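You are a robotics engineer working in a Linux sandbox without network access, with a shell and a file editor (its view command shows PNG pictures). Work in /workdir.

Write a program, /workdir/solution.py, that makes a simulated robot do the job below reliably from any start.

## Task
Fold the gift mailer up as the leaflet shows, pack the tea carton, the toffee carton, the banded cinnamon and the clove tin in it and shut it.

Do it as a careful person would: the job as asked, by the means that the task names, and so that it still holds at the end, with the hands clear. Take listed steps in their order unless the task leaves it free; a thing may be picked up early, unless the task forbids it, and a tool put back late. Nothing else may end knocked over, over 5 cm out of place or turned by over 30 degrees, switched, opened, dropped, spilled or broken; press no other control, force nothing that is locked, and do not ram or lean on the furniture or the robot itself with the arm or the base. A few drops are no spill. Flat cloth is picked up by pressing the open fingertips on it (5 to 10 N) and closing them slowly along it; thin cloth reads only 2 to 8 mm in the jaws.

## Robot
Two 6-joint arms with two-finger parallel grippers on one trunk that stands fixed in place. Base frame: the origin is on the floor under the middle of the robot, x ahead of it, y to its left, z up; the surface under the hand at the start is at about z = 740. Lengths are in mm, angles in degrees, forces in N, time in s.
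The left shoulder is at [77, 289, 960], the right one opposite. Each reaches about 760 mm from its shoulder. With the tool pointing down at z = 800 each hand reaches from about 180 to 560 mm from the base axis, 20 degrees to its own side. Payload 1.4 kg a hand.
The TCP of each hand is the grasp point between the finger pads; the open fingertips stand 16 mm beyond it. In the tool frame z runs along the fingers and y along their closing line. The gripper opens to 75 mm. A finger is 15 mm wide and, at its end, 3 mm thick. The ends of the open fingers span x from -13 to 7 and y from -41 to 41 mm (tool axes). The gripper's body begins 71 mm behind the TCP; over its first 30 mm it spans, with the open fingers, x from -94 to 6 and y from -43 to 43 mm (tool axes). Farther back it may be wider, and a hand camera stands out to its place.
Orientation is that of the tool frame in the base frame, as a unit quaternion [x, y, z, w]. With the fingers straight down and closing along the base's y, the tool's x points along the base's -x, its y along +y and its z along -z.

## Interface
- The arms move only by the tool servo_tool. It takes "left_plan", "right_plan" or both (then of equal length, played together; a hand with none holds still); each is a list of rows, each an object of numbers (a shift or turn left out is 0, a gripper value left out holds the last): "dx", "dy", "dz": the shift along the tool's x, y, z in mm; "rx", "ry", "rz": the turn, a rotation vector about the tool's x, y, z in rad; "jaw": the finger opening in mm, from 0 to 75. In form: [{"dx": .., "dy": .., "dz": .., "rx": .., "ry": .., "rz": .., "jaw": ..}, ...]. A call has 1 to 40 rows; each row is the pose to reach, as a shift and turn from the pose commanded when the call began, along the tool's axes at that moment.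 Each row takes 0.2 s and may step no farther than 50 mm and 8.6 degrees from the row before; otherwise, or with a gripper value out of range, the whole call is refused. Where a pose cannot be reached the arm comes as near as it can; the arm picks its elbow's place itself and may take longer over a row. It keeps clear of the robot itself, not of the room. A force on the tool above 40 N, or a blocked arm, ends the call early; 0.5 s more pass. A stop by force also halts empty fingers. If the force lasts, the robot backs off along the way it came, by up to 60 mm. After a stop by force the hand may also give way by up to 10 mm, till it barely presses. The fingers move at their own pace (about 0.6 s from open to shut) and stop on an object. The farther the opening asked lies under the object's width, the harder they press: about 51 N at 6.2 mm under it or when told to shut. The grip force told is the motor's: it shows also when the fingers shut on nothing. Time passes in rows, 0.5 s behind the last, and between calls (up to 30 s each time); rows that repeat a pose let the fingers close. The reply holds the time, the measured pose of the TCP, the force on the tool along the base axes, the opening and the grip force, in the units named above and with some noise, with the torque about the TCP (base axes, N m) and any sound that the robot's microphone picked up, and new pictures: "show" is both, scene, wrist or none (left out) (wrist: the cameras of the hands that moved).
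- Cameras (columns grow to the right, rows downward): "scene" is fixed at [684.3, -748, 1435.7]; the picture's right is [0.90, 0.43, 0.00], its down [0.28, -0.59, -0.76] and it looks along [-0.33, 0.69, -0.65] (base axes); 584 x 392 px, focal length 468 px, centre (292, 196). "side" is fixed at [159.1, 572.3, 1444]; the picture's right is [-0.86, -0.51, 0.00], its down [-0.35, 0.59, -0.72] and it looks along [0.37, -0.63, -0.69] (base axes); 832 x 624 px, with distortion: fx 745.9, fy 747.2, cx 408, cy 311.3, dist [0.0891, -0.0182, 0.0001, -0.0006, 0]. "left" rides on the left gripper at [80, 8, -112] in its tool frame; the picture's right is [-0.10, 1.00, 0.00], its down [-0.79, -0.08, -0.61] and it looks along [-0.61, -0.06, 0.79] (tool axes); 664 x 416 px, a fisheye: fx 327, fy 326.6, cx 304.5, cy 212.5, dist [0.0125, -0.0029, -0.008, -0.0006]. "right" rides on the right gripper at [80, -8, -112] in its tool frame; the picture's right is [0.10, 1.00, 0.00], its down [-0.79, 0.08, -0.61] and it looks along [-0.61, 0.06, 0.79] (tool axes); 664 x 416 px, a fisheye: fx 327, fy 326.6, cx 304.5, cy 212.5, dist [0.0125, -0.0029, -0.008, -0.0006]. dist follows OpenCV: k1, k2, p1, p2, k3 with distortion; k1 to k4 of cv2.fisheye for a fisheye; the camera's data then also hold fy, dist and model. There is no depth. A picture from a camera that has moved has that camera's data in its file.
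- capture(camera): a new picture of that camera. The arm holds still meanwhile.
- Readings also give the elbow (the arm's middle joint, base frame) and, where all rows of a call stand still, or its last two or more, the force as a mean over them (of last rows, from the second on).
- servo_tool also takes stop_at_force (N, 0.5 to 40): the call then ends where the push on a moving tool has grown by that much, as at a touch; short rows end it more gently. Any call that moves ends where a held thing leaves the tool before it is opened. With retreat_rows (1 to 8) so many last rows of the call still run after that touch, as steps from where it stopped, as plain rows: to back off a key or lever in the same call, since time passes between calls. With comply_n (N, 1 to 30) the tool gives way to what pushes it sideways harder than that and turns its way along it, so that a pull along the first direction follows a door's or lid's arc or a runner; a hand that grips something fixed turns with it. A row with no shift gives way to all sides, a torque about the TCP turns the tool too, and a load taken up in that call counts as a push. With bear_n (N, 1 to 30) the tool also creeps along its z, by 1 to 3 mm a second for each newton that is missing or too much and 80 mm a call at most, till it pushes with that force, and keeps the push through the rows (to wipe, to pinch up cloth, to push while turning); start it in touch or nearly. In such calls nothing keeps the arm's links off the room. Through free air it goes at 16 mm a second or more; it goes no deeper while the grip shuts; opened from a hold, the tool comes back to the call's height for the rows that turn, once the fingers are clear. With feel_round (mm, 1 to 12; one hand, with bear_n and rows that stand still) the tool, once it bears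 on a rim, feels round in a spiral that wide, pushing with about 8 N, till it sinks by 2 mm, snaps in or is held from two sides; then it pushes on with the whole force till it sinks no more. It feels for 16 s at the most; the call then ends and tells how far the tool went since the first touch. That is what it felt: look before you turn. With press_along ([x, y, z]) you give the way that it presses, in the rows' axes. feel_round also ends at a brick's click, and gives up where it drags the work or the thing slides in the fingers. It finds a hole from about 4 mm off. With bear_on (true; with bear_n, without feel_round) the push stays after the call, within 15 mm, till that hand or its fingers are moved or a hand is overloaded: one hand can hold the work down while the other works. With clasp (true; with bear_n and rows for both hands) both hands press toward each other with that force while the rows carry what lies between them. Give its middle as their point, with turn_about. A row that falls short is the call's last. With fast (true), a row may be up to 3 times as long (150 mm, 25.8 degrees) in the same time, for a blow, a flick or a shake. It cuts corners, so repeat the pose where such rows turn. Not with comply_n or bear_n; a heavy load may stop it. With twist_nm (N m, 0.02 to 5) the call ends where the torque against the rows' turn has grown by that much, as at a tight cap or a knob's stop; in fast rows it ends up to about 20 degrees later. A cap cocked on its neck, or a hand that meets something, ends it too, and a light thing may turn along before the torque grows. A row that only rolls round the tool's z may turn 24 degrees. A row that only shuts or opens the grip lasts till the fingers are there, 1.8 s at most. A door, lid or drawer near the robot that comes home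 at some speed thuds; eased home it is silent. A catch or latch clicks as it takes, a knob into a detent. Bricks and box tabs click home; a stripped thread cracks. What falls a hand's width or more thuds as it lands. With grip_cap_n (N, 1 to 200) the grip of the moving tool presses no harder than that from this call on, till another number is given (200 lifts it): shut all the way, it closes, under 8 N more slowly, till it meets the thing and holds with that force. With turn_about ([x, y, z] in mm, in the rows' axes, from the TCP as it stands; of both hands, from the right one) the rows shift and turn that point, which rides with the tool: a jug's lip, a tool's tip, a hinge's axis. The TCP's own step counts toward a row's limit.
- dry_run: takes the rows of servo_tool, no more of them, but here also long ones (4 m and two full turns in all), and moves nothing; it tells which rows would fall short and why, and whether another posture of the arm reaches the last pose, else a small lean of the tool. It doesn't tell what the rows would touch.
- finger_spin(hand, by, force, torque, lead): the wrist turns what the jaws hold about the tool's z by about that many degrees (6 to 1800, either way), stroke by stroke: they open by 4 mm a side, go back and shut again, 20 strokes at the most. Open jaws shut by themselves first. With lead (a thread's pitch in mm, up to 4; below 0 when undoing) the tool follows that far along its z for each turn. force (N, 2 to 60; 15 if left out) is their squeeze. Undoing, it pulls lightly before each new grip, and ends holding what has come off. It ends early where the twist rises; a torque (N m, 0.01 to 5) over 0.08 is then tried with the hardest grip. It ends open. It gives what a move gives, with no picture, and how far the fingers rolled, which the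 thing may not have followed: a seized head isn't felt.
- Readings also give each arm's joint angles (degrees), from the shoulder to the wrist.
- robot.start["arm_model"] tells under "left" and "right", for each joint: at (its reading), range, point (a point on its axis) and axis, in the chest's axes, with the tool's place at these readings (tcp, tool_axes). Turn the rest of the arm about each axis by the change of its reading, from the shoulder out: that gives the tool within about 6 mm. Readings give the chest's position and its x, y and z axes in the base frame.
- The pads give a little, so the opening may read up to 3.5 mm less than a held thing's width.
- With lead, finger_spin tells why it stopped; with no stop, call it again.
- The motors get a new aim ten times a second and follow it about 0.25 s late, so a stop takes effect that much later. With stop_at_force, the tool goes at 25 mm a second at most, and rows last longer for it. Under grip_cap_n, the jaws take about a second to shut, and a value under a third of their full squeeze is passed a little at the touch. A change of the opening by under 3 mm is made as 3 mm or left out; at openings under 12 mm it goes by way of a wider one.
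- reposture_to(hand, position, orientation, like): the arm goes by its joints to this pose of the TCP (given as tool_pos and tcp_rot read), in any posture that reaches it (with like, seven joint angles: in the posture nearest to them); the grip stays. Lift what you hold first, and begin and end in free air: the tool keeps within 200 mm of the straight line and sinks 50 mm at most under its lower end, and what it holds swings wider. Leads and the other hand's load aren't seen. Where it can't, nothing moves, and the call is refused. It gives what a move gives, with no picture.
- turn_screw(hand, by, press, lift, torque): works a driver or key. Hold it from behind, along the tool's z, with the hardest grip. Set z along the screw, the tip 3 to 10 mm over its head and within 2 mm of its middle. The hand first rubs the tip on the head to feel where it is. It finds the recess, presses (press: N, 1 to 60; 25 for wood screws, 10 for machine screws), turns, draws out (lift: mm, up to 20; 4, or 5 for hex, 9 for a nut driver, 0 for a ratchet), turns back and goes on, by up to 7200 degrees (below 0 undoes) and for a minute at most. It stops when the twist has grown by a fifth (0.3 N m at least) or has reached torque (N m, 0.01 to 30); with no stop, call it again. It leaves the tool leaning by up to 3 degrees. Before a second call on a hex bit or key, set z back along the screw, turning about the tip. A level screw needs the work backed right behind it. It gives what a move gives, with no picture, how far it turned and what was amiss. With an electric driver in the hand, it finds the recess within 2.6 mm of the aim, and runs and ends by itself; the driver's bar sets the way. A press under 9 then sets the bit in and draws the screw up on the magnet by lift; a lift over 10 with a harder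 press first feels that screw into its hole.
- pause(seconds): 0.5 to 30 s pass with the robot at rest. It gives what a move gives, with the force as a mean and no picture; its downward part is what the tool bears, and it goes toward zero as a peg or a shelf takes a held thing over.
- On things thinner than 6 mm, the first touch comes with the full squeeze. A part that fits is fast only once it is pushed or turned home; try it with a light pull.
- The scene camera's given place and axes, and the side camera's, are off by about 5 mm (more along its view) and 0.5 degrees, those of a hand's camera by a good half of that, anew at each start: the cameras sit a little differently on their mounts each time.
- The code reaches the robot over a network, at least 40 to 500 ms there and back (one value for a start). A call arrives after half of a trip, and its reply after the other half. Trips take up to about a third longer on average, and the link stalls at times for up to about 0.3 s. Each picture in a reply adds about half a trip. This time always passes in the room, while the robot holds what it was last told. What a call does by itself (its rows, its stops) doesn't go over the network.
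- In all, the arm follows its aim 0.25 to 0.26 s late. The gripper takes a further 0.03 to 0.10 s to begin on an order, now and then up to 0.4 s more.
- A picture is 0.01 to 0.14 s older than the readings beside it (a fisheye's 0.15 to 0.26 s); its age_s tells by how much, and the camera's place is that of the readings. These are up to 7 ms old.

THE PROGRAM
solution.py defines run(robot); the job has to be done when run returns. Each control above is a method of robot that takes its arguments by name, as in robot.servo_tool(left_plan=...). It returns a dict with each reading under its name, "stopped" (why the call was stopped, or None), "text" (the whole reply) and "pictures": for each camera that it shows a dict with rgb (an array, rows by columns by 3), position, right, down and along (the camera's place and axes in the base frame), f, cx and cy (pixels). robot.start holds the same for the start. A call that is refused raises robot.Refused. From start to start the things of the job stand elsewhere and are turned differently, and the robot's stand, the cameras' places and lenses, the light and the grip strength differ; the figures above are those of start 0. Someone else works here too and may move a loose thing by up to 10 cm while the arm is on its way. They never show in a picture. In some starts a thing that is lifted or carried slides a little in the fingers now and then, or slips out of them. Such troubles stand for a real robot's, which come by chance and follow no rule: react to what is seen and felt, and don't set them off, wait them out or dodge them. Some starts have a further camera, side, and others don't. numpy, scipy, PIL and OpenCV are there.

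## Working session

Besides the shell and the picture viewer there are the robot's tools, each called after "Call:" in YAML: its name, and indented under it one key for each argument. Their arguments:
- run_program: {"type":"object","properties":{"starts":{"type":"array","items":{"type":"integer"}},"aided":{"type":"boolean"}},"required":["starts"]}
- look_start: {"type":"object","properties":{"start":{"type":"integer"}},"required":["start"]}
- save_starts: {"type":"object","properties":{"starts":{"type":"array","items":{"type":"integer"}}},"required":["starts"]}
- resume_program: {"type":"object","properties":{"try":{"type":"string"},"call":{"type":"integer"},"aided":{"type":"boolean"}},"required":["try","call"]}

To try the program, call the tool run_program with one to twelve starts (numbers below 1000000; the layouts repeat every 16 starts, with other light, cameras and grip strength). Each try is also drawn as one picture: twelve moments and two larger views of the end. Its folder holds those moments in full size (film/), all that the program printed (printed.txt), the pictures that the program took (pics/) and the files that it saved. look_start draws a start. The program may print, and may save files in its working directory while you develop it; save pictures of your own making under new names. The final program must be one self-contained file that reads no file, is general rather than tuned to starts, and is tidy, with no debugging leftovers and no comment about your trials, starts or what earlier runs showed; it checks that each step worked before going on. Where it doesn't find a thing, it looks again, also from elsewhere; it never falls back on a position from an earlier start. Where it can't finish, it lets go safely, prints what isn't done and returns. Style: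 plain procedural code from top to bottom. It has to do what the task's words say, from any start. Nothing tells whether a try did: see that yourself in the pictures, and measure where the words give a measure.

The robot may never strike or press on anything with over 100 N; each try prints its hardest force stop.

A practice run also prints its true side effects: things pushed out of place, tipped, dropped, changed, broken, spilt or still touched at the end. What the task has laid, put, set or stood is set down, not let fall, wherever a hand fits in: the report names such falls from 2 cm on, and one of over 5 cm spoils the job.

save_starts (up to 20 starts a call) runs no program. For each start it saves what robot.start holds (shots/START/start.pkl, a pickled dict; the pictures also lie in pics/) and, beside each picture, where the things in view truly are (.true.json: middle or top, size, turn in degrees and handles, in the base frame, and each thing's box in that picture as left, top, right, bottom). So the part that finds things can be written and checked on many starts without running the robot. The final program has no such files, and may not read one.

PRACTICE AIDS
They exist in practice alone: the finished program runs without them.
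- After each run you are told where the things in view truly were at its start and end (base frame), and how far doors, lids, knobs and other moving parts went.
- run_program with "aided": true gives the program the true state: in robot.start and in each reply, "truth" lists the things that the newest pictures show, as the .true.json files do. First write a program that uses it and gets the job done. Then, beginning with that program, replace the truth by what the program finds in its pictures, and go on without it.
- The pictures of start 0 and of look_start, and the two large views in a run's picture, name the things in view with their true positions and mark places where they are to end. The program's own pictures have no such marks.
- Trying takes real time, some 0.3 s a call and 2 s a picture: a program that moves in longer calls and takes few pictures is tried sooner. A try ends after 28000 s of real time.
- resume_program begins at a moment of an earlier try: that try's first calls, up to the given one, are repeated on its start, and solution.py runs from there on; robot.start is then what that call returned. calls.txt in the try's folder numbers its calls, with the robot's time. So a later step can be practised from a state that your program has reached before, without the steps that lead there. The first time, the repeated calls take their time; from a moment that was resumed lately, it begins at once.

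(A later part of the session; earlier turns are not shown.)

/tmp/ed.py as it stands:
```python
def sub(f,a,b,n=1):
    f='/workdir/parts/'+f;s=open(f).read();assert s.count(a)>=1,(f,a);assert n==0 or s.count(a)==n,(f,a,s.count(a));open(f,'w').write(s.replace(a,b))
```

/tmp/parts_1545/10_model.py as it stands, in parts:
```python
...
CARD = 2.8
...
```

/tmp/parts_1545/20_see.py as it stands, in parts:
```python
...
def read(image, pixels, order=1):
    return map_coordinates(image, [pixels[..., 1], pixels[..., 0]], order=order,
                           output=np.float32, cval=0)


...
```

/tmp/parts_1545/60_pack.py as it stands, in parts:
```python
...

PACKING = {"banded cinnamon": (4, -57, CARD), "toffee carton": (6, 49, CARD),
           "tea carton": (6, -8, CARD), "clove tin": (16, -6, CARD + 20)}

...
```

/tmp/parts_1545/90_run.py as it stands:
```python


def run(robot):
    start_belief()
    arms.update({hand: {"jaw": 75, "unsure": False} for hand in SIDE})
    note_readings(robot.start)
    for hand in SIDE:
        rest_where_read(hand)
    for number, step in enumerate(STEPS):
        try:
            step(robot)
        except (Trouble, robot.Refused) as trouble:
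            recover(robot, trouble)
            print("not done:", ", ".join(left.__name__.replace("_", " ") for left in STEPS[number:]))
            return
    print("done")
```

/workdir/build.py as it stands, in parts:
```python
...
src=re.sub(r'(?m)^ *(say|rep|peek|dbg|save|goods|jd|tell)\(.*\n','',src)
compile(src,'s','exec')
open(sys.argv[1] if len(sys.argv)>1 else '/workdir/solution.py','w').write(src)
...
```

```bash
cd /workdir; cat parts/40_arrange.py
```

```text
# ------------------------------------------------------------ making room

CENTRE = np.array([45, 0, 0])
WORK = 438
ANY_HOLD = [holding(pitch, roll) for roll in (0, 9, -9) for pitch in (PITCH, 20, 0, -20)]


def shoulder(hand):
    return np.array([60, 300 * SIDE[hand], TABLE])


def nearest_hand(place):
    return "left" if place[1] > -30 else "right"


def overview(robot, swing, pitch):
    """Pictures of the table from both hands, held high and swung outward by so many degrees."""
    for hand, side in SIDE.items():
        heading = turn(Z, swing * side)
        travel(robot, hand, shoulder(hand) + heading @ (250, 0, 250), heading @ holding(pitch),
               jaw=75, settle=3)
    return [photograph(robot, hand) for hand in SIDE]


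def fixed_cameras(robot):
    return [name for name in robot.start["pictures"] if name not in SIDE]


def survey(robot):
    """Find the blank, learn the errors of cameras and arms from it, and chart the table."""
    close = overview(robot, -25, 25)
    for pose in ((10, 5), (35, 20), (-5, 45)):
        close += overview(robot, *pose)
        fixed = [photograph(robot, name) for name in fixed_cameras(robot)]
        place, match = find_blank(fixed + close)
        say('blank',place,match)
        if match > 0.5:
            break
    else:
        raise Trouble("the mailer's blank was not found")
    for hand in SIDE:
        fit_fingertips([view for view in close if view["name"] == hand])
    assume(PLACE, place, np.array([15, 15, 4]))
    fit_views(fixed)
    fit_views(close, (40, 30, 20, 12, 6, 4, 3, 3))
    map_table(fixed + close)
    return fixed + close


def search(robot, names, views=()):
    """Find goods on the table, looking from more and more places."""
    for pose in ((0, 15), (35, 15), (-35, 15), (10, 40), None):
        found = {name: find_good(views, name) for name in names if views}
        room.update({name: seen for name, seen in found.items() if seen is not None})
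        names = [name for name in names if found.get(name) is None]
        if not names:
            return
        if pose:
            views = overview(robot, *pose) + [photograph(robot, "scene")]
    raise Trouble("not found: " + ", ".join(names))


def work_place():
    """Where the blank's middle can lie before the robot, clear of the leaflet and the edge."""
    places = np.outer(np.arange(348, 484, 4.0), X)
    ahead = charted(room["clear"], places[:, None] + [(241, y, 0) for y in (-90, 0, 90)]).min(axis=1)
    behind = charted(room["table"], places[:, None] + [(-175, y, 0) for y in (-200, 200)]).max(axis=1)
    cost = (np.abs(places[:, 0] - WORK) + 9 * np.maximum(10 - ahead, 0)
            + 3 * np.maximum(8 - behind, 0) + 999 * (ahead == 0))
    return places[cost.argmin()]


def astray():
    """The shift and turn that would bring the mailer to its place, and how much is too much.

    Close to the trunk the flat blank lies askew, which leaves a hand room at its front edge.
    Once the lid stands up, clear of the leaflet, the mailer can move out.
    """
    ahead = room["middle"][0]
    yaw = np.interp(ahead, (368, 424), (34, 0))
    if folded("front") > 50:
        ahead, yaw = WORK if folded("back") > 60 else ahead, 0
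    shift = (ahead * X - at(*CENTRE)) * (1, 1, 0)
    return shift, wrap(yaw - belief["values"][2]), np.interp(ahead, (365, WORK), (7, 11))


def swept():
    """How far each cell is from all that the blank, and later the hands, will pass over."""
    start, shift = belief["values"][PLACE], astray()[0]
    passed = np.any([footprint(start + shift * part) for part in np.linspace(0, 1, 12)], axis=0)
    return CELL * distance_transform_edt(~passed & (np.abs(GRID[..., 1]) > 300))


def draw_near(robot, hand, name):
    """Slide a good that lies too far off or too close in for a grip, by a finger on its top."""
    out = unit((room[name][:3] - shoulder(hand)) * (1, 1, 0)) if room[name][0] > 300 else -X
    top = GOODS[name][2] * Z
    rots = [aim(out * slope - Z, np.cross(Z, out) * SIDE[hand]) for slope in (0.4, 0.6, 0.8, 1, 1.3)]
    rot = next((rot for rot in rots if leeway(hand, room[name][:3] + 20 * out + top, rot) > 10), rots[-1])
    travel(robot, hand, room[name][:3] - 15 * out + 90 * Z, rot, jaw=75, settle=2)
    seen = find_good([photograph(robot, hand)], name, near=room[name][:3])
    if seen is None:
        raise Trouble(f"the {name} is not where it was")
    place = seen[:3] + top - 4 * out
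    others = np.array([room[other][:3] for other in GOODS if other != name])
    length = np.clip(np.linalg.norm(place - shoulder(hand)) - 500, 40, 170)
    ends = [place - length * turn(Z, angle) @ out for angle in (0, 20, -20, 40, -40)]
    end = max(ends, key=lambda end: min(90, np.linalg.norm(
        np.linspace(place, end, 8)[2:, None] - others, axis=2).min()))
    hold_down(robot, hand, place, rot, 5, 0)
    pull = 2.5 * unit(end - place) - 5 * Z
    move(robot, hand, (place, rot, pull), (end, rot, pull), step=8, settle=2)
    room[name] = np.r_[where(hand)[0][:2], TABLE, seen[3]]
    lift_off(robot, hand, 70)


def set_aside(robot, hand, name, distance):
    """Carry a good, low over the table, to a free spot beside the work."""
    free = ((distance > 80) & (room["table"] > 55) & (GRID[..., 0] > 348)
            & (np.linalg.norm((GRID - shoulder(hand))[..., :2], axis=2) < 470))
    for other in set(GOODS) - {name}:
        free &= np.linalg.norm((GRID - room[other][:3])[..., :2], axis=2) > 115
    spots = sorted(GRID[free][::3], key=lambda spot: np.linalg.norm(spot - room[name][:3]))
    goals = (np.r_[spot[:2], TABLE, 0] for spot in spots)
    goal = next((goal for goal in goals if min(
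        leeway(hand, *grip_at(goal, holding(), lift), GRIP) for lift in (0, 80)) > 18), None)
    if goal is None:
        raise Trouble(f"there is no free spot for the {name}")
    grip = take(robot, hand, name, ANY_HOLD)
    if grip is None:
        return False
    hold = grip[1]
    move(robot, hand, grip_at(*grip, 32), point=GRIP, step=12, settle=0, patience=0)
    travel(robot, hand, *grip_at(goal, hold, 32), GRIP, settle=0, patience=0)
    set_down(robot, hand, name, goal, hold)
    move(robot, hand, grip_at(goal, hold, 90), point=GRIP, settle=0)
    return True


def make_ready(robot, name):
    """See to it that a good lies out of the way, where it can be gripped for packing."""
    distance = swept()
    for _ in range(6):
        pose = room[name]
        hand = nearest_hand(pose)
        if (charted(distance, corners(name, pose)).min() > 35
                and choose_grip(hand, name, pose, [holding()])):
            return
        try:
            if choose_grip(hand, name, pose, ANY_HOLD) is None:
                draw_near(robot, hand, name)
            elif set_aside(robot, hand, name, distance):
                return
            else:
                search(robot, [name])
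        except Trouble as trouble:
            recover(robot, trouble)
            search(robot, [name])
    raise Trouble(f"the {name} could not be set ready")


def make_way(robot, hand):
    travel(robot, hand, np.array([320, 350 * SIDE[hand], TABLE + 240]), holding(10))


def recover(robot, trouble):
    """After a move that went wrong, set down what is held, let go and take both hands away."""
    print("trouble:", trouble)
    say('RECOVER',trouble)
    for hand, side in SIDE.items():
        place, rot = where(hand)
        with suppress(Trouble):
            if arms[hand]["jaw"] == 0 and arms[hand]["width"] > 24:
                if np.linalg.norm((place - at(0, 0, 0))[:2]) < 170:
                    above, place = np.r_[place[:2], TABLE + 110], at(0, 230 * side, 110)
                    move(robot, hand, (above, rot), (place, rot))
                place[2] = TABLE + 8
            move(robot, hand, (place, rot), step=8, settle=2)
        with suppress(Trouble):
            set_jaws(robot, hand, min(arms[hand]["width"] + 20, 75))
        with suppress(Trouble):
            if place[2] < TABLE + 150:
                back = 60 * rot[:, 2] * (rot[0, 2] < 0, 1, 1)
                move(robot, hand, (place - back + 40 * Z, rot), step=12)
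        with suppress(Trouble):
            make_way(robot, hand)
        with suppress(robot.Refused):
            take_up_command(robot, hand)


def still_there(robot, hand):
    """Look from above whether the mailer is where it was last seen."""
    before = at(0, 0, 0)
    doubt(PLACE, (3, 3, 1))
    return misfit(look(robot, hand)) < 0.08 and np.linalg.norm(at(0, 0, 0) - before) < 15


def best_stroke(strokes):
    """Of strokes (hand, places, cost), the one that gets farthest, and tool axes for it.

    A finger that is pushed away from the robot digs into the table, so pulls are preferred.
    """
    plans = []
    for (hand, places, cost), pitch, spin in product(strokes, (0, 22), (0, -45, 45, -90, 90)):
        rot = turn(Y, -pitch) @ turn(Z, spin) @ TOOL_DOWN
        good = list(takewhile(lambda place: charted(room["table"], place) > 18
                              and leeway(hand, place, rot) > 12, places))
        if len(good) > 3:
            away = max(unit(good[-1] - good[0])[0], 0)
            cost += abs(spin) / 200 + pitch / 8 + away * (3 + pitch)
            plans.append((len(good) - cost, hand, np.array(good), rot))
    if not plans:
        raise Trouble("the blank lies out of reach")
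    return max(plans, key=lambda plan: plan[0])[1:]


def drag_blank(robot, shift):
    """Press two fingertips on the blank and slide it as far as one hand can, up to a shift."""
    shifts = np.linspace(0 * shift, 1.15 * shift, 16)
    hand, places, rot = best_stroke(
        (hand, at(x, y, CARD) + shifts, np.hypot(x - CENTRE[0], y) / 30)
        for hand in SIDE for x in (-50, 0, 50, 120, 185) for y in (-45, 0, 45))
    travel(robot, hand, places[0] + 75 * Z, rot, jaw=75, settle=2)
    if still_there(robot, hand):
        pull = 6 * unit(shift) - 12 * Z
        hold_down(robot, hand, places[0], rot, 12, 75)
        move(robot, hand, (places[0], rot, pull), (places[-1], rot, pull), step=11, settle=3)
        rep(('dragged',len(places),local(places[0]),local(places[-1])),hand)
        lift_off(robot, hand, 100)


def swing_blank(robot, angle):
    """Pin the blank's middle with one hand, and push it round by an edge with the other."""
    middle, way, strokes = at(*CENTRE), np.sign(angle), []
    for x, y, cost in ((58, 205, 0), (-58, -205, 0), (252, -93, 0), (-120, -118, 10),
                       (-90, 155, 12), (188, -149, 12)):
        arc = [middle + turn(Z, part) @ (at(x, y * way, 0) - middle)
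               for part in np.r_[-5 * way, -2.5 * way, steps(0, angle, 4)]]
        strokes += [(hand, list(takewhile(lambda place: side * (place - middle)[1] > 60, arc)), cost)
                    for hand, side in SIDE.items()]
    hand, places, rot = best_stroke(strokes)
    pin = aim(np.array([0.4, 0.6 * SIDE[hand], -1]), -X)
    travel(robot, OTHER[hand], middle + 80 * Z, pin, jaw=75, settle=2)
    if not still_there(robot, OTHER[hand]):
        return
    hold_down(robot, OTHER[hand], middle + CARD * Z, pin, 8, 0)
    travel(robot, hand, places[0] + 60 * Z, rot, jaw=0)
    hold_down(robot, hand, places[0], rot, 5, 0)
    places[:, 2] = where(hand)[0][2]
    stops = [(place, rot, 3 * push - 4 * Z) for place, push in zip(places, unit(np.gradient(places, axis=0)))]
    move(robot, hand, *stops[:-1], step=12, settle=2)
    follow(robot, hand, [(*stop, 0) for stop in (stops[-2], stops[-1], stops[-1])], most=4)
    rep(('swung',len(places),local(places[0]),local(places[-1])),hand)
    move(robot, hand, (places[-2], rot), (places[-2] + 80 * Z, rot), step=20)
    lift_off(robot, OTHER[hand], 80)


def lay_blank(robot):
    """Slide and turn the blank till it lies at the work place."""
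    for tolerance in [1] * 9 + [1.4] * 7:
        shift, angle, slack = astray()
        askew = abs(angle) > 4 * tolerance
        try:
            if np.linalg.norm(shift / (slack, 18, 1)) > tolerance + askew * (shift[0] > -slack):
                drag_blank(robot, shift)
            elif askew:
                swing_blank(robot, angle)
            else:
                return
        except Trouble as trouble:
            recover(robot, trouble)
        views = overview(robot, -25, 25) + [photograph(robot, "scene")]
        assume(PLACE, find_blank(views)[0], np.array([8, 8, 3]))
        fit_views(views)
    raise Trouble("the blank could not be laid straight")
```

```bash
cd /workdir; cat parts/10_model.py parts/25_find.py
```

```text
import re
from contextlib import suppress
from copy import deepcopy
from itertools import product, takewhile

import cv2
import numpy as np
from scipy.ndimage import (binary_opening, distance_transform_edt, gaussian_filter,
                           gaussian_filter1d, label, map_coordinates)
from scipy.spatial.transform import Rotation

TABLE = 740.0
CARD = 2.8
X, Y, Z = np.eye(3)
SIDE = {"left": 1, "right": -1}
OTHER = {"left": "right", "right": "left"}


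def unit(vector):
    return vector / (np.linalg.norm(vector, axis=-1, keepdims=True) + 1e-12)


def dot(a, b):
    return np.sum(a * b, axis=-1)


def turn(axis, degrees):
    x, y, z = axis
    cross = np.array([[0, -z, y], [z, 0, -x], [-y, x, 0]])
    angle = np.radians(degrees)
    return np.eye(3) + np.sin(angle) * cross + (1 - np.cos(angle)) * cross @ cross


def wrap(degrees, period=360):
    return (degrees + period / 2) % period - period / 2


# ---------------------------------------------------------------- the arms

JOINT_POINTS = np.array([[60, 0, 960], [80, 0, 960], [80, 0, 1224], [325, 0, 1284],
                         [325, 0, 1210], [325, 0, 1174.0]]) - 300 * Y
JOINT_AXES = np.array([Z, Y, Y, Y, -X, -Z])
JOINT_ZERO = np.array([0, 0, 90, 90, 90, 0.0])
JOINT_LOW = np.array([-148, -88, 2, -88, 2, -118.0])
JOINT_HIGH = np.array([173, 118, 175, 88, 178, 118.0])
TOOL_ZERO = np.array([281, -300, 1043.7])
TOOL_DOWN = np.diag([-1, 1, -1.0])


def forward(hand, joints):
    """TCP, tool axes, and a point on and the direction of each joint's axis."""
    rot, shift, points, axes = np.eye(3), np.zeros(3), [], []
    for point, axis, angle in zip(JOINT_POINTS, JOINT_AXES, joints - JOINT_ZERO):
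        points.append(rot @ point + shift)
        axes.append(rot @ axis)
        step = turn(axis, angle)
        shift = shift + rot @ (point - step @ point)
        rot = rot @ step
    mirror = np.diag([1, -SIDE[hand], 1])
    return (mirror @ (rot @ TOOL_ZERO + shift), mirror @ rot @ TOOL_DOWN @ mirror,
            np.array(points) @ mirror, -SIDE[hand] * np.array(axes) @ mirror)


def inverse(hand, position, rot):
    """Joint angles for a tool pose, and the room left to the nearest limit."""
    mirror = np.diag([1, -SIDE[hand], 1])
    position, rot = mirror @ position, mirror @ rot @ mirror
    wrist = position - 166.3 * rot[:, 2] - 44 * rot[:, 0] - JOINT_POINTS[0]
    swing = np.degrees(np.arctan2(wrist[1], wrist[0]))
    rot = turn(Z, -swing) @ rot
    pitch = np.arctan2(-rot[0, 2], -rot[2, 2])
    lean = -np.degrees(np.arcsin(np.clip(rot[1, 2], -1, 1)))
    rest = (turn(Y, np.degrees(pitch)) @ turn(-X, lean)).T @ rot @ TOOL_DOWN
    out = np.hypot(wrist[0], wrist[1]) - 20 + 74 * np.sin(pitch)
    up = wrist[2] + 74 * np.cos(pitch)
    upper, fore, span = 264, np.hypot(245, 60), np.hypot(out, up)
    bend = np.arccos(np.clip((span**2 - upper**2 - fore**2) / (2 * upper * fore), -1, 1))
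    shoulder = np.arctan2(out, up) - np.arctan2(fore * np.sin(bend), upper + fore * np.cos(bend))
    elbow = bend + np.arctan2(60, 245)
    joints = np.r_[swing, np.degrees([shoulder, elbow, pitch + np.pi - shoulder - elbow]),
                   90 + lean, -np.degrees(np.arctan2(rest[1, 0], rest[0, 0]))]
    return joints, min((joints - JOINT_LOW).min(), (JOINT_HIGH - joints).min(),
                       upper + fore - span)


# -------------------------------------------------------------- the mailer
# Its own axes: x from the front wall to the lid, y to the left, z up.

def mirrored(half):
    return half + [(x, -y) for x, y in half[::-1]]


def lay_out_panels():
    """Each panel's parent, its way out from its crease, that crease's place, and its outline."""
    panels = {
        "base": (None, X, 0, mirrored([(-56.5, 103.2), (56.5, 103.2)])),
        "front": ("base", -X, 56.5, mirrored(
            [(-56.5, 100), (-119.2, 100), (-119.2, 10), (-113, 8), (-109.5, 3)])),
        "back": ("base", X, 56.5, mirrored([(56.5, 100), (119.5, 100)])),
        "lid": ("back", X, 119.5, mirrored([(119.5, 92), (229.5, 92)])),
        "tuck": ("lid", X, 229.5, mirrored(
            [(229.5, 87.8), (264, 87.8), (275, 85), (283.5, 77), (286.3, 66)])),
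    }
    ear = np.array([(59, 100), (59, 152), (102, 152), (115.6, 128), (117, 100)])
    wing = [(120, 92), (124.4, 104.4), (135, 120.3), (152, 135.4), (171, 146), (204, 146),
            (223.6, 92)]
    inner = [(54, 173), (51, 233.7), (41, 233.7), (39, 236.5), (21, 236.5), (19, 233.7)]
    for side, sign in SIDE.items():
        for name, parent, crease, outline in [
            ("front ear", "front", 100, ear * (-1, 1)),
            ("back ear", "back", 100, ear),
            ("wing", "lid", 92, wing),
            ("outer", "base", 103.2,
             [(58.2, 103.2), (58.2, 166.3), (-58.2, 166.3), (-58.2, 103.2)]),
            ("top", side + " outer", 166.3, [(54, 166.3), (54, 173), (-54, 173), (-54, 166.3)]),
            ("inner", side + " top", 173, inner + [(-x, y) for x, y in inner[::-1]]),
        ]:
            panels[f"{side} {name}"] = (parent, sign * Y, crease, np.array(outline) * (1, sign))
    return panels


PANELS = lay_out_panels()
NAMES = list(PANELS)
PARENTS = [NAMES.index(panel[0]) if panel[0] else -1 for panel in PANELS.values()]
SLOTS = [np.array([(18.3, 94.3), (41.7, 94.3), (41.7, 98.7), (18.3, 98.7)]) * (a, b)
         for a in (1, -1) for b in (1, -1)]


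def draw_blank():
    """The flat blank as a map of panel numbers, two cells a millimetre."""
    chart = np.full((1200, 1200), -1, np.int16)
    shapes = [(panel[3], number) for number, panel in enumerate(PANELS.values())]
    for outline, number in shapes + [(slot, -1) for slot in SLOTS]:
        cv2.fillPoly(chart, [np.int32(np.round(np.array(outline) * 2 + 600))], number)
    return chart


BLANK = draw_blank()


def panel_at(flat):
    cell = np.clip(np.round(flat[..., :2] * 2 + 600), 0, 1199).astype(int)
    return BLANK[cell[..., 1], cell[..., 0]]


def sample_edges():
    """Points along all edges: panel, place, outward normal, and whether it is a crease."""
    rows = []
    shapes = [(panel[3], number) for number, panel in enumerate(PANELS.values())]
    for outline, number in shapes + [(slot, 0) for slot in SLOTS]:
        corners = np.c_[np.array(outline, float), np.zeros(len(outline))]
        for a, b in zip(corners, np.roll(corners, -1, axis=0)):
            count = int(np.linalg.norm(b - a) / 4)
            for point in a + np.outer((np.arange(count) + 0.5) / max(count, 1), b - a):
                normal = unit(np.cross(b - a, Z))
                if panel_at(point - 1.5 * normal) != number:
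                    normal = -normal
                beyond = panel_at(point + 1.5 * normal)
                if beyond < 0 or PARENTS[beyond] != number:
                    rows.append((number, point, normal, beyond >= 0 and beyond == PARENTS[number]))
    return [np.array(column) for column in zip(*rows)]


def sample_rims():
    """Points round each panel, close enough for its outline to bend in a fisheye picture."""
    rows = []
    for number, panel in enumerate(PANELS.values()):
        corners = np.c_[np.array(panel[3], float), np.zeros(len(panel[3]))]
        for a, b in zip(corners, np.roll(corners, -1, axis=0)):
            count = 1 + int(np.linalg.norm(b - a) / 30)
            rows += [(number, point) for point in np.linspace(a, b, count, endpoint=False)]
    return [np.array(column) for column in zip(*rows)]


EDGE_PANEL, EDGE_POINT, EDGE_NORMAL, EDGE_CREASE = sample_edges()
RIM_PANEL, RIM_POINT = sample_rims()

# What is estimated: the mailer's place, its creases, and the errors of joints and cameras.
PLACE = slice(0, 3)
CREASE = {name: 2 + number for number, name in enumerate(NAMES) if number}
BUILD = {"left": slice(19, 32), "right": slice(32, 45)}
PLAY = {"left": slice(45, 51), "right": slice(51, 57)}
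MOUNT = {"left": slice(57, 63), "right": slice(63, 69), "scene": slice(69, 75),
         "side": slice(75, 81)}


def panel_frames(values):
    """For each panel the turn and shift that take the flat blank to the room."""
    rots = [turn(Z, values[2])]
    shifts = [np.array([values[0], values[1], TABLE + CARD / 2])]
    for name, parent in zip(NAMES[1:], PARENTS[1:]):
        out, crease = PANELS[name][1:3]
        step = turn((out[1], -out[0], 0), values[CREASE[name]])
        shifts.append(shifts[parent] + rots[parent] @ (out - step @ out) * crease)
        rots.append(rots[parent] @ step)
    return np.array(rots), np.array(shifts)


def card_hits(frames, eye, points):
    """How far from the eye each ray through the points meets each panel (inf for a miss)."""
    rots, shifts = frames
    eyes = np.einsum("kji,kj->ki", rots, eye - shifts)[:, None]
    rays = np.einsum("kji,nj->kni", rots, unit(points - eye))
    far = -eyes[..., 2] / (rays[..., 2] + 1e-9)
    hit = panel_at(eyes + far[..., None] * rays) == np.arange(len(NAMES))[:, None]
    return np.where(hit & (far > 0), far, np.inf)


# ----------------------------------------------------------------- finding
# A good's pose is the middle of its foot and the turn of its length: x, y, z, degrees.

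GOODS = {"tea carton": (75, 45, 20), "toffee carton": (70, 42, 18),
         "banded cinnamon": (90, 28, 19), "clove tin": (48, 48, 19)}
TRUNK = 187
CELL = 4
GRID = np.stack(np.meshgrid(np.arange(0, 1000, CELL), np.arange(-800, 800, CELL), [0],
                            indexing="ij"), axis=-1)[:, :, 0].astype(float)
IN_RANGE = (np.hypot(GRID[..., 0] - 60, np.abs(GRID[..., 1]) - 300) < 770) & (np.abs(GRID[..., 1]) < 690)
room = {}


def from_above(view, height):
    """What a view shows at each cell of a level plane; grey where it shows nothing."""
    camera = true_camera(view, belief["values"])
    points = GRID + (TABLE + height) * Z
    kinds = read(view["kind"] + 1, project(view, camera, points), 0) - 1
    ahead = unit(points - camera[0]) @ camera[1][:, 2] > (0.3 if view["name"] in SIDE else 0.65)
    return np.where(ahead & (kinds >= 0), kinds, KIND["grey"])


def around(chart, near, far):
    """The mean of a chart over a ring round each cell."""
    cells = np.arange(-(far // CELL), far // CELL + 1) * CELL
    radius = np.hypot(*np.meshgrid(cells, cells))
    ring = np.float32((radius >= near) & (radius <= far))
    return cv2.filter2D(np.float32(chart), -1, ring / ring.sum(), borderType=cv2.BORDER_CONSTANT)


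def corners(name, pose):
    length, width, height = GOODS[name]
    angles = np.radians(np.arange(45, 405, 22.5 if length == width else 90))
    ring = np.c_[np.cos(angles), np.sin(angles), 0 * angles]
    foot = ring / ring.max() * (length / 2, width / 2, 0) @ turn(Z, pose[3]).T + pose[:3]
    return np.r_[foot, foot + height * Z]


def fit_good(view, name, pose):
    """The pose near a guess where a good's outline best covers its colour, and how well."""
    camera = true_camera(view, belief["values"])
    own = np.uint8(view["kind"] == KIND[name])
    ground = (view["kind"] == KIND["table"]) | cv2.erode(view["card"], np.ones((5, 5)))

    def shares(pose):
        hull = cv2.convexHull(np.int32(project(view, camera, corners(name, pose)) * 16))
        mask = cv2.fillConvexPoly(np.zeros_like(own), hull, 1, shift=4)
        return np.array([cv2.countNonZero(mask & own), cv2.countNonZero(mask & ground),
                         cv2.contourArea(hull) / 256 + 1])

    for size in (8, 8, 4, 2, 1, 1):
        for way in np.array([(0, 0, 0, 3), (1, 0, 0, 0), (0, 1, 0, 0)]):
            trials = pose + np.outer((0, 1, -1, 2, -2, 3, -3, 4, -4), way * size / 2 * (1, 1, 1, 1.8))
            pose = max(trials, key=lambda trial: shares(trial) @ (1, -1, 0))
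    own, ground, area = shares(pose)
    return pose, (own - ground / 2) / area


def without_mailer(view):
    """A view with the mailer painted over, as the shade in it has the cinnamon's colour."""
    mask = silhouette(view, true_camera(view, belief["values"]), belief["values"])
    return dict(view, kind=np.where(mask, np.uint8(KIND["card"]), view["kind"]))


def find_good(views, name, floor=0, near=None, within=140):
    """Search views for a good that lies on the table or on card; None if it isn't seen."""
    if floor == 0 and folded("front") > 50:
        views = [without_mailer(view) for view in views]
    scores = []
    for view in views:
        kinds = from_above(view, floor + 15)
        own = kinds == KIND[name]
        score = (around(1.5 * own - 0.5 * (kinds > KIND["grey"]), 0, 36).clip(0)
                 * (around(kinds <= KIND["card"], 56, 76) - 2 * around(own, 56, 76)))
        if near is not None:
            score *= np.linalg.norm((GRID - near)[..., :2], axis=2) < within
        scores.append(score)
    total = np.sum(scores, axis=0) * (room["table"] > 8) * IN_RANGE
    cell = np.unravel_index(total.argmax(), total.shape)
    guess = np.r_[GRID[cell][:2], TABLE + floor, 0]
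    pose, quality = max((fit_good(view, name, guess) for view, score in zip(views, scores)
                         if score[cell] > 0.02), key=lambda fit: fit[1], default=(None, 0))
    return pose if quality > 0.22 else None


def find_blank(views):
    """Search views for the flat blank, at all turns; its place and how well it fits."""
    kinds = np.array([from_above(view, CARD) for view in views])
    card, table = (kinds == KIND["card"]).sum(axis=0), (kinds == KIND["table"]).sum(axis=0)
    chart = np.float32((card - table) / np.maximum(card + table, 1))
    cells = np.arange(-80, 81) * CELL
    spots = np.stack(np.meshgrid(cells, cells, [0], indexing="ij"), axis=-1)[:, :, 0]
    fits = []
    for yaw in range(-180, 180, 4):
        inside = np.float32(panel_at(spots @ turn(Z, yaw)) >= 0)
        shape = 2 * inside - cv2.dilate(inside, np.ones((15, 15)))
        score = cv2.filter2D(chart, -1, shape / np.abs(shape).sum(), borderType=cv2.BORDER_CONSTANT)
        fits.append((score.max(), *GRID.reshape(-1, 3)[score.argmax(), :2], yaw))
    return max(fits)[1:], max(fits)[0]


def footprint(place):
    """The cells that the flat blank covers at a place."""
    return panel_at((GRID - (*place[:2], 0)) @ turn(Z, place[2])) >= 0


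def map_table(views):
    """Chart the table top, and how far each cell is from what stands behind it."""
    bare = np.any([from_above(view, 0) == KIND["table"] for view in views], axis=0)
    pieces = label(binary_opening(bare | footprint(belief["values"][PLACE]), iterations=2))[0]
    top = np.uint8(pieces == np.bincount(pieces[pieces > 0]).argmax())
    top = cv2.morphologyEx(top, cv2.MORPH_CLOSE, np.ones((27, 27))) > 0
    room["table"] = CELL * (distance_transform_edt(top) - distance_transform_edt(~top))
    room["clear"] = CELL * distance_transform_edt(top | (GRID[..., 0] < 500))


def charted(chart, points):
    cells = np.clip((points[..., :2] - GRID[0, 0, :2]) / CELL, 0, np.array(chart.shape) - 1)
    return chart[np.int32(cells[..., 0]), np.int32(cells[..., 1])]
```

```bash
cd /workdir; cat parts/20_see.py
```

```text
# ------------------------------------------------------------------ seeing

HUES = {"table": (-0.135, 0.015), "card": (0.07, 0.085), "grey": (0, 0.015),
        "tea carton": (-0.135, 0.14), "toffee carton": (0.28, 0.03),
        "banded cinnamon": (0.17, 0.11), "clove tin": (0.11, 0.24)}
KIND = {name: number for number, name in enumerate(HUES)}
JOINT_PLAY = np.array([0.1, 0.12, 0.12, 0.25, 0.25, 0.25])
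BACKLASH = np.array([0.17, 0.08, 0.06, 0.06, 0.1, 0.06])
belief = {}
arms = {}


def start_belief():
    build = [1, 1.5, 1.5, 2.5, 1.5, 1.5, 5, 5, 5, 3, 3, 0.7, 0.7]
    spread = np.r_[300, 300, 90, np.full(16, 0.2), build, build, JOINT_PLAY, JOINT_PLAY,
                   np.tile([2.5, 2.5, 4, 0.35, 0.35, 0.35], 2), np.tile([5, 5, 8, 0.5, 0.5, 0.5], 2)]
    belief.update(values=np.zeros(len(spread)), cover=np.diag(spread**2))


def assume(index, value, spread):
    """Forget what was known of some estimates and start them anew."""
    belief["values"][index] = value
    belief["cover"][index, :] = belief["cover"][:, index] = 0
    doubt(index, spread)


def doubt(index, spread):
    index = np.arange(len(belief["values"]))[index]
    belief["cover"][index, index] += np.square(spread)


def folded(crease):
    return belief["values"][CREASE[crease]]


def true_tool(hand, joints, values):
    """Where the tool really is: the joints' zeros, the arm's seat and its links are all off."""
    error = values[BUILD[hand]]
    position, rot, points, axes = forward(hand, joints + error[:6] + values[PLAY[hand]])
    slides = np.vstack([X, Y, Z, unit(points[2] - points[1]), unit(points[3] - points[2])])
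    seat = turn(X, error[11]) @ turn(Y, error[12])
    position = points[0] + seat @ (position + error[6:11] @ slides - points[0])
    return position, seat @ rot, points, axes, slides


def take_view(name, picture):
    """A picture with its hue, what each pixel shows, and the joints behind it."""
    rgb = gaussian_filter(picture["rgb"].astype(np.float32), (0.7, 0.7, 0))
    light = rgb.sum(axis=2) + 20
    hue = (rgb[..., :2] - rgb[..., 1:]) / light[..., None]
    off = np.array([np.hypot(hue[..., 0] - a, hue[..., 1] - b) for a, b in HUES.values()])
    view = dict(picture, name=name, hue=hue, light=light, kind=np.uint8(off.argmin(axis=0)),
                card=np.uint8((off[KIND["card"]] < 0.045) & (light > 80)),
                table=np.uint8(off[KIND["table"]] < 0.06))
    if name in SIDE:
        arm = arms[name]
        view.update(read=forward(name, arm["read"]), joints=arm["read"] - arm["way"] * BACKLASH)
    return view


def true_camera(view, values):
    """A camera's place and axes, with the estimated errors taken out."""
    name = view["name"]
    eye, axes = np.array(view["position"]), np.c_[view["right"], view["down"], view["along"]]
    if name in SIDE:
        position, rot = true_tool(name, view["joints"], values)[:2]
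        change = rot @ view["read"][1].T
        eye, axes = position + change @ (eye - view["read"][0]), change @ axes
    error = values[MOUNT[name]]
    return eye + axes @ error[:3], axes @ Rotation.from_rotvec(np.radians(error[3:])).as_matrix()


def project(view, camera, points):
    local = (points - camera[0]) @ camera[1]
    radius = np.hypot(local[..., 0], local[..., 1]) + 1e-9
    angle = np.arctan2(radius, local[..., 2])
    k = view.get("dist", np.zeros(5))
    if view.get("model") == "fisheye":
        bent = np.minimum(angle, 1.3) * np.polyval(np.r_[k[::-1], 1], np.minimum(angle, 1.3)**2)
    else:
        bent = np.tan(np.minimum(angle, 0.9))
        bent = bent * (1 + k[0] * bent**2 + k[1] * bent**4)
    focal = np.array([view["f"], view.get("fy", view["f"])])
    return local[..., :2] * (bent / radius)[..., None] * focal + (view["cx"], view["cy"])


def read(image, pixels, order=1):
    return map_coordinates(image, [pixels[..., 1], pixels[..., 0]], order=order,
                           output=np.float32, cval=0)


def visible_edges(values, eye):
    """The mailer's edge points in sight: panel, place, way across, and what lies behind."""
    frames = rots, shifts = panel_frames(values)
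    rot = rots[EDGE_PANEL]
    points = np.einsum("nij,nj->ni", rot, EDGE_POINT) + shifts[EDGE_PANEL]
    normal, face = np.einsum("nij,nj->ni", rot, EDGE_NORMAL), rot[:, :, 2]
    ray = unit(points - eye)
    across = unit(np.cross(np.cross(face, normal), ray))
    across *= np.sign(dot(across, normal))[:, None]
    hidden = card_hits(frames, eye, points).min(axis=0) < dot(points - eye, ray) - 5
    free = np.isinf(card_hits(frames, eye, points + 4 * across).min(axis=0)) & ~EDGE_CREASE
    skin = np.where(free | (dot(normal, ray) > 0), np.sign(dot(across, face)), 0)
    skin = np.where(EDGE_CREASE, -np.sign(dot(face, ray)), skin)
    points = points + face * (skin * CARD / 2)[:, None]
    return EDGE_PANEL[~hidden], points[~hidden], across[~hidden], free[~hidden]


def match_edges(view, values, reach):
    """Find the edges within reach pixels of where they are expected; the misses are in mm."""
    camera = true_camera(view, values)
    panel, points, across, free = visible_edges(values, camera[0])
    pixels = project(view, camera, points)
    way = project(view, camera, points + across) - pixels
    scale = np.linalg.norm(way, axis=1) + 1e-9
    steps = np.arange(-reach - 5, reach + 5.1, 0.5)
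    lines = pixels[:, None] + steps[:, None] * unit(way)[:, None]
    card, table = read(view["card"], lines, 0), read(view["table"], lines, 0)
    inside = np.maximum(card[:, :-20], card[:, 4:-16])
    red = read(view["hue"][..., 0], lines)
    rim = (red[:, 7:-13] - red[:, 13:-7]) * inside * np.maximum(table[:, 20:], table[:, 16:-4])
    shade = np.log(read(view["light"], lines) + 1)
    line = gaussian_filter1d(np.abs(shade[:, 8:-12] - shade[:, 12:-8]), 3, axis=1)
    line *= inside * np.maximum(card[:, 20:], card[:, 16:-4]) * (reach <= 6)
    strength = np.where(free[:, None], rim / 0.07, line / 0.04)
    best = strength.argmax(axis=1)
    near = np.abs(np.arange(strength.shape[1]) - best[:, None]) <= 4
    weight = near * np.maximum(strength - 0.6 * strength.max(axis=1, keepdims=True), 0)
    miss = weight @ steps[10:-10] / (weight.sum(axis=1) + 1e-9) / scale
    found = (strength.max(axis=1) > 1) & (best > 0) & (best < strength.shape[1] - 1)
    noise = np.where(free, 0.4, 1.2) + 1 / scale
    return panel[found], points[found], across[found], miss[found], noise[found], scale[found]


def sensitivity(view, values, points, across, panel=None):
    """How far the points seem to shift across their edges for a unit of each estimate."""
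    def lever(point, axis):
        return np.radians(dot(across, np.cross(axis, points - point)))

    name = view["name"]
    table = np.zeros((len(points), len(values)))
    eye, axes = true_camera(view, values)
    table[:, MOUNT[name]] = -np.c_[across @ axes, np.transpose([lever(eye, a) for a in axes.T])]
    if panel is None:
        return table
    if name in SIDE:
        pivots, axes, slides = true_tool(name, view["joints"], values)[2:]
        table[:, PLAY[name]] = -np.transpose([lever(*joint) for joint in zip(pivots, axes)])
        table[:, BUILD[name]] = np.c_[table[:, PLAY[name]], -across @ slides.T,
                                      -lever(pivots[0], X), -lever(pivots[0], Y)]
    rots, shifts = panel_frames(values)
    table[:, PLACE] = np.c_[across[:, :2], lever(shifts[0], Z)]
    chain = panel.copy()
    while chain.max(initial=0) > 0:
        for number in np.unique(chain[chain > 0]):
            out, crease = PANELS[NAMES[number]][1:3]
            swing = lever(rots[number] @ out * crease + shifts[number],
                          rots[number] @ np.cross(out, Z))
            table[chain == number, CREASE[NAMES[number]]] = swing[chain == number]
        chain = np.where(chain > 0, np.take(PARENTS, chain), 0)
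    return table


def silhouette(view, camera, values):
    rots, shifts = panel_frames(values)
    points = np.einsum("nij,nj->ni", rots[RIM_PANEL], RIM_POINT) + shifts[RIM_PANEL]
    rims = np.int32(np.round(project(view, camera, points) * 16))
    mask = np.zeros(view["card"].shape, np.uint8)
    for number in range(len(NAMES)):
        cv2.fillPoly(mask, [rims[RIM_PANEL == number]], 255, shift=4)
    return mask


def covered(view, camera, values):
    """How much card and how much table lies inside the mailer's outline, in square mm."""
    mask = silhouette(view, camera, values)
    scale = view["f"] / np.linalg.norm(camera[0] - at(0, 0, 0))
    return np.array([cv2.countNonZero(mask & view[kind]) for kind in ("card", "table")]) / scale**2


def misfit(views):
    """The share of the mailer's outline through which the table shows."""
    values = belief["values"]
    card, table = sum(covered(view, true_camera(view, values), values) for view in views)
    return (table + 100) / (card + table + 100)


def fit_outline(views):
    """Move the much doubted estimates till the mailer's outline covers the card that is seen."""
    start, spread = belief["values"].copy(), np.sqrt(np.diag(belief["cover"]))
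    loose = np.flatnonzero(spread[:len(NAMES) + 2] > 3.5)
    cameras = [true_camera(view, start) for view in views]

    def score(values):
        card, table = sum(covered(view, camera, values) for view, camera in zip(views, cameras))
        return card - table - 25 * np.sum(((values - start) / spread)**2)

    best = start
    for size in (0.8, 0.5, 0.3, 0.2, 0.1, 0.1):
        for index in loose:
            trials = best + np.outer(np.arange(-3, 4) * size * spread[index],
                                     np.arange(len(best)) == index)
            best = max(trials, key=score)
    return best


def fit_views(views, reaches=(12, 6, 4, 3, 3)):
    """Improve the belief by the edges in these views."""
    prior, values = np.linalg.inv(belief["cover"]), fit_outline(views)
    for reach in reaches:
        found = [match_edges(view, values, reach) for view in views]
        table = np.vstack([sensitivity(view, values, points, across, panel)
                           for view, (panel, points, across, *_) in zip(views, found)])
        miss, noise, scale = (np.concatenate(column) for column in list(zip(*found))[3:])
        step = np.zeros(len(values))
        for width in (reach / 2, reach / 4, reach / 5):
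            weight = 1 / (1 + ((miss - table @ step) * scale / width)**2) / (2 * noise)**2
            known = prior + table.T @ (table * weight[:, None])
            step = np.linalg.solve(known, table.T @ (weight * miss)
                                   + prior @ (belief["values"] - values))
        values += step
    belief.update(values=values, cover=np.linalg.inv(known))
    return len(miss), np.median(np.abs(miss - table @ step) * scale)


def support(view, values):
    """How well a view bears out the mailer's edges and outline."""
    camera = true_camera(view, values)
    points, across = visible_edges(values, camera[0])[1:3]
    pixels = project(view, camera, points)
    way = project(view, camera, points + across) - pixels
    lines = pixels[:, None] + np.arange(-2.5, 3)[:, None] * unit(way)[:, None]
    contrast = (np.ptp(np.log(read(view["light"], lines) + 1), axis=1)
                + 2 * np.ptp(read(view["hue"][..., 0], lines), axis=1))
    shown = read(view["card"] | view["table"], lines, 0).mean(axis=1) > 0.5
    weight = shown * np.minimum(np.linalg.norm(way, axis=1), 1)
    return weight @ (np.minimum(contrast / 0.2, 1) - 0.45) + covered(view, camera, values) @ (1, -1) / 200


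def find_crease(views, crease):
    """The angle of a crease, searched for over its whole range."""
    def score(angle):
        values = belief["values"].copy()
        values[CREASE[crease]] = angle
        return sum(support(view, values) for view in views) + 4 * (abs(angle - folded(crease)) < 10)

    return max(folded(crease) % 5 + np.arange(-25, 115, 5), key=score)


def fit_mailer(views, creases):
    """Fit views in which some creases may be anywhere, and the mailer may have been moved."""
    before = deepcopy(belief)
    for spread in ((4, 4, 2), (40, 40, 12), (80, 80, 30)):
        found = {}
        for _ in range(3):
            belief.update(deepcopy(before))
            doubt(PLACE, spread)
            for crease, angle in found.items():
                assume(CREASE[crease], angle, 3)
            fit_views(views)
            changed = {crease: angle for crease in creases
                       if abs((angle := find_crease(views, crease)) - folded(crease)) > 11}
            if not changed:
                break
            say('   rescan',changed)
            found.update(changed)
        if misfit(views) < 0.025:
            return True
    belief.update(before)
    return False


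def measure(table, miss, noise):
    """Improve the belief by measurements with these sensitivities."""
    cover = belief["cover"]
    gain = cover @ table.T @ np.linalg.inv(table @ cover @ table.T + noise**2 * np.eye(len(miss)))
    belief.update(values=belief["values"] + gain @ miss, cover=cover - gain @ table @ cover)


def find_fingertip(brightness, pixel):
    """The middle of the topmost part of the dark finger near a pixel."""
    column, row = np.int32(pixel) - (28, 32)
    patch = brightness[row:row + 58, column:column + 57].astype(float)
    dark, light = np.percentile(patch[-8:], 10), np.percentile(patch[:24], 25)
    share = np.clip((light - patch) / (light - dark + 1e-6) * 2 - 0.5, 0, 1)
    solid = cv2.morphologyEx(np.uint8(share > 0.5), cv2.MORPH_OPEN, np.ones((3, 3)))
    count, labels = cv2.connectedComponents(solid)
    if count < 2 or light < dark + 25:
        return None
    finger = labels == np.bincount(labels[-1], minlength=count)[1:].argmax() + 1
    if finger[:3].any() or not 120 < finger.sum() < 1600:
        return None
    share *= cv2.dilate(np.uint8(finger), np.ones((5, 5)))
    above = np.cumsum(share.sum(axis=1)) - share.sum(axis=1)
    share *= np.clip((30 - above) / (share.sum(axis=1) + 1e-6), 0, 1)[:, None]
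    return np.tensordot(np.indices(share.shape)[::-1], share) / share.sum() + (column, row)


def fit_fingertips(views):
    """Learn how a hand's camera sits from the open fingertips, which are dark in all its views."""
    view, values = views[-1], belief["values"]
    brightness = np.max([view["rgb"] for view in views], axis=(0, 3))
    position, rot = true_tool(view["name"], view["joints"], values)[:2]
    camera = true_camera(view, values)
    tables, misses = [], []
    for point in position + np.array([[5, -38.9, 15], [5, 38.9, 15]]) @ rot.T:
        pixel = project(view, camera, point)
        seen = find_fingertip(brightness, pixel)
        if seen is None:
            return False
        across = aim(point - camera[0], camera[1][:, 0]).T[:2]
        misses.append(np.linalg.solve((project(view, camera, point + across) - pixel).T,
                                      seen - pixel))
        tables.append(sensitivity(view, values, np.array([point, point]), across))
    measure(np.vstack(tables), np.concatenate(misses), 0.3)
    return True
```

```bash
cd /workdir; cat > /tmp/e3.py <<'EOF'
from ed import sub
sub('10_model.py','''import re
from contextlib''','''"""Fold the gift mailer, pack the four goods in it and shut it.

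The mailer is kept as a model of hinged panels, which is fitted to the pictures together with
the errors of the arms and cameras. Every step is planned from that model and checked by it.
"""
import re
from contextlib''')
sub('10_model.py','import product, takewhile','import cycle, product, takewhile')
sub('20_see.py','''        if seen is None:
            return False
''','''        if seen is None:
            return
''')
sub('20_see.py','''np.concatenate(misses), 0.3)
    return True
''','''np.concatenate(misses), 0.3)
''')
sub('60_pack.py','''PACKING = {"banded cinnamon": (4, -57, CARD), "toffee carton": (6, 49, CARD),
           "tea carton": (6, -8, CARD), "clove tin": (16, -6, CARD + 20)}''','''PACKING = {"tea carton": (6, -8, CARD), "toffee carton": (6, 50, CARD),
           "banded cinnamon": (4, -58, CARD), "clove tin": (16, -7, CARD + 20)}''')
sub('90_run.py','except (Trouble, robot.Refused) as trouble:','except (Trouble, ValueError, robot.Refused) as trouble:')
s=open('/workdir/build.py').read()
if 'len(miss)' not in s:
    s=s.replace("compile(src","src=re.sub(r'(?m)^ *return len\\(miss\\).*\\n','',src)\ncompile(src");open('/workdir/build.py','w').write(s)
EOF
PYTHONPATH=/tmp python /tmp/e3.py; python build.py /tmp/b.py; awk 'length>100{print FILENAME":"FNR": "$0}' parts/*.py | grep -v "say(\|rep("
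```

```text
1917 lines; long: [229, 449, 538, 581, 794, 804, 1033, 1034, 1065, 1066, 1204, 1215, 1340, 1349, 1399, 1632, 1651, 1679, 1684, 1847, 1915]
parts/20_see.py:18:                    np.tile([2.5, 2.5, 4, 0.35, 0.35, 0.35], 2), np.tile([5, 5, 8, 0.5, 0.5, 0.5], 2)]
parts/20_see.py:239:     return weight @ (np.minimum(contrast / 0.2, 1) - 0.45) + covered(view, camera, values) @ (1, -1) / 200
parts/25_find.py:12: IN_RANGE = (np.hypot(GRID[..., 0] - 60, np.abs(GRID[..., 1]) - 300) < 770) & (np.abs(GRID[..., 1]) < 690)
parts/25_find.py:55:             trials = pose + np.outer((0, 1, -1, 2, -2, 3, -3, 4, -4), way * size / 2 * (1, 1, 1, 1.8))
parts/30_move.py:147:                      gap(hand, arms[hand]["sent"], row[hand]).tolist()), jaw=float(arms[hand]["jaw"]))
parts/30_move.py:157:             plans = {hand: [row.get(hand, arm["sent"]) for row in rest] for hand, arm in arms.items()}
parts/40_arrange.py:68:     ahead = charted(room["clear"], places[:, None] + [(241, y, 0) for y in (-90, 0, 90)]).min(axis=1)
parts/40_arrange.py:69:     behind = charted(room["table"], places[:, None] + [(-175, y, 0) for y in (-200, 200)]).max(axis=1)
parts/40_arrange.py:100:     rots = [aim(out * slope - Z, np.cross(Z, out) * SIDE[hand]) for slope in (0.4, 0.6, 0.8, 1, 1.3)]
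parts/40_arrange.py:101:     rot = next((rot for rot in rots if leeway(hand, room[name][:3] + 20 * out + top, rot) > 10), rots[-1])
parts/40_arrange.py:241:         strokes += [(hand, list(takewhile(lambda place: side * (place - middle)[1] > 60, arc)), cost)
parts/40_arrange.py:252:     stops = [(place, rot, 3 * push - 4 * Z) for place, push in zip(places, unit(np.gradient(places, axis=0)))]
parts/50_fold.py:103:         force = between(angle, {16: (6.5, 0, 0.8), 26: (6.8, 0, 0.8), 45: (5.5, 0, 0.3), 66: (4.5, 0, 0)})
parts/50_fold.py:112:     move(robot, "right", *[(place + toward(-11, *way), front_grip(90)[1]) for way in ((-20, 75), (0, 0))],
parts/50_fold.py:162:     move(robot, "right", (at(30, -200, 130), rot), (place - 60 * rot[:, 2] + toward(-20, -30, 15), rot),
parts/70_shut.py:16:     move(robot, hand, (place + toward(0, 55 * side, 30), rot), (place, rot), point=point, jaw=56, step=35)
parts/70_shut.py:37:     move(robot, "right", (at(0, -170, 285), rot), (place - 60 * rot[:, 2], rot), (place, rot), jaw=50,
parts/70_shut.py:66:     follow(robot, "right", [stop(lid, 132, -4.5 * Z, 38) for lid in (*steps(first + 18, 72, 10), 72)],
parts/70_shut.py:72:     move(robot, "right", (at(-52, -25, 73), rot), point=fingertip(rot, toward(-1, 0, 0), 56), jaw=56,
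parts/80_steps.py:140:         assume([CREASE[crease] for crease in (*side, f"{hand} front ear", f"{hand} back ear")], 90, 0.5)
parts/90_run.py:14:             print("not done:", ", ".join(left.__name__.replace("_", " ") for left in STEPS[number:]))
```

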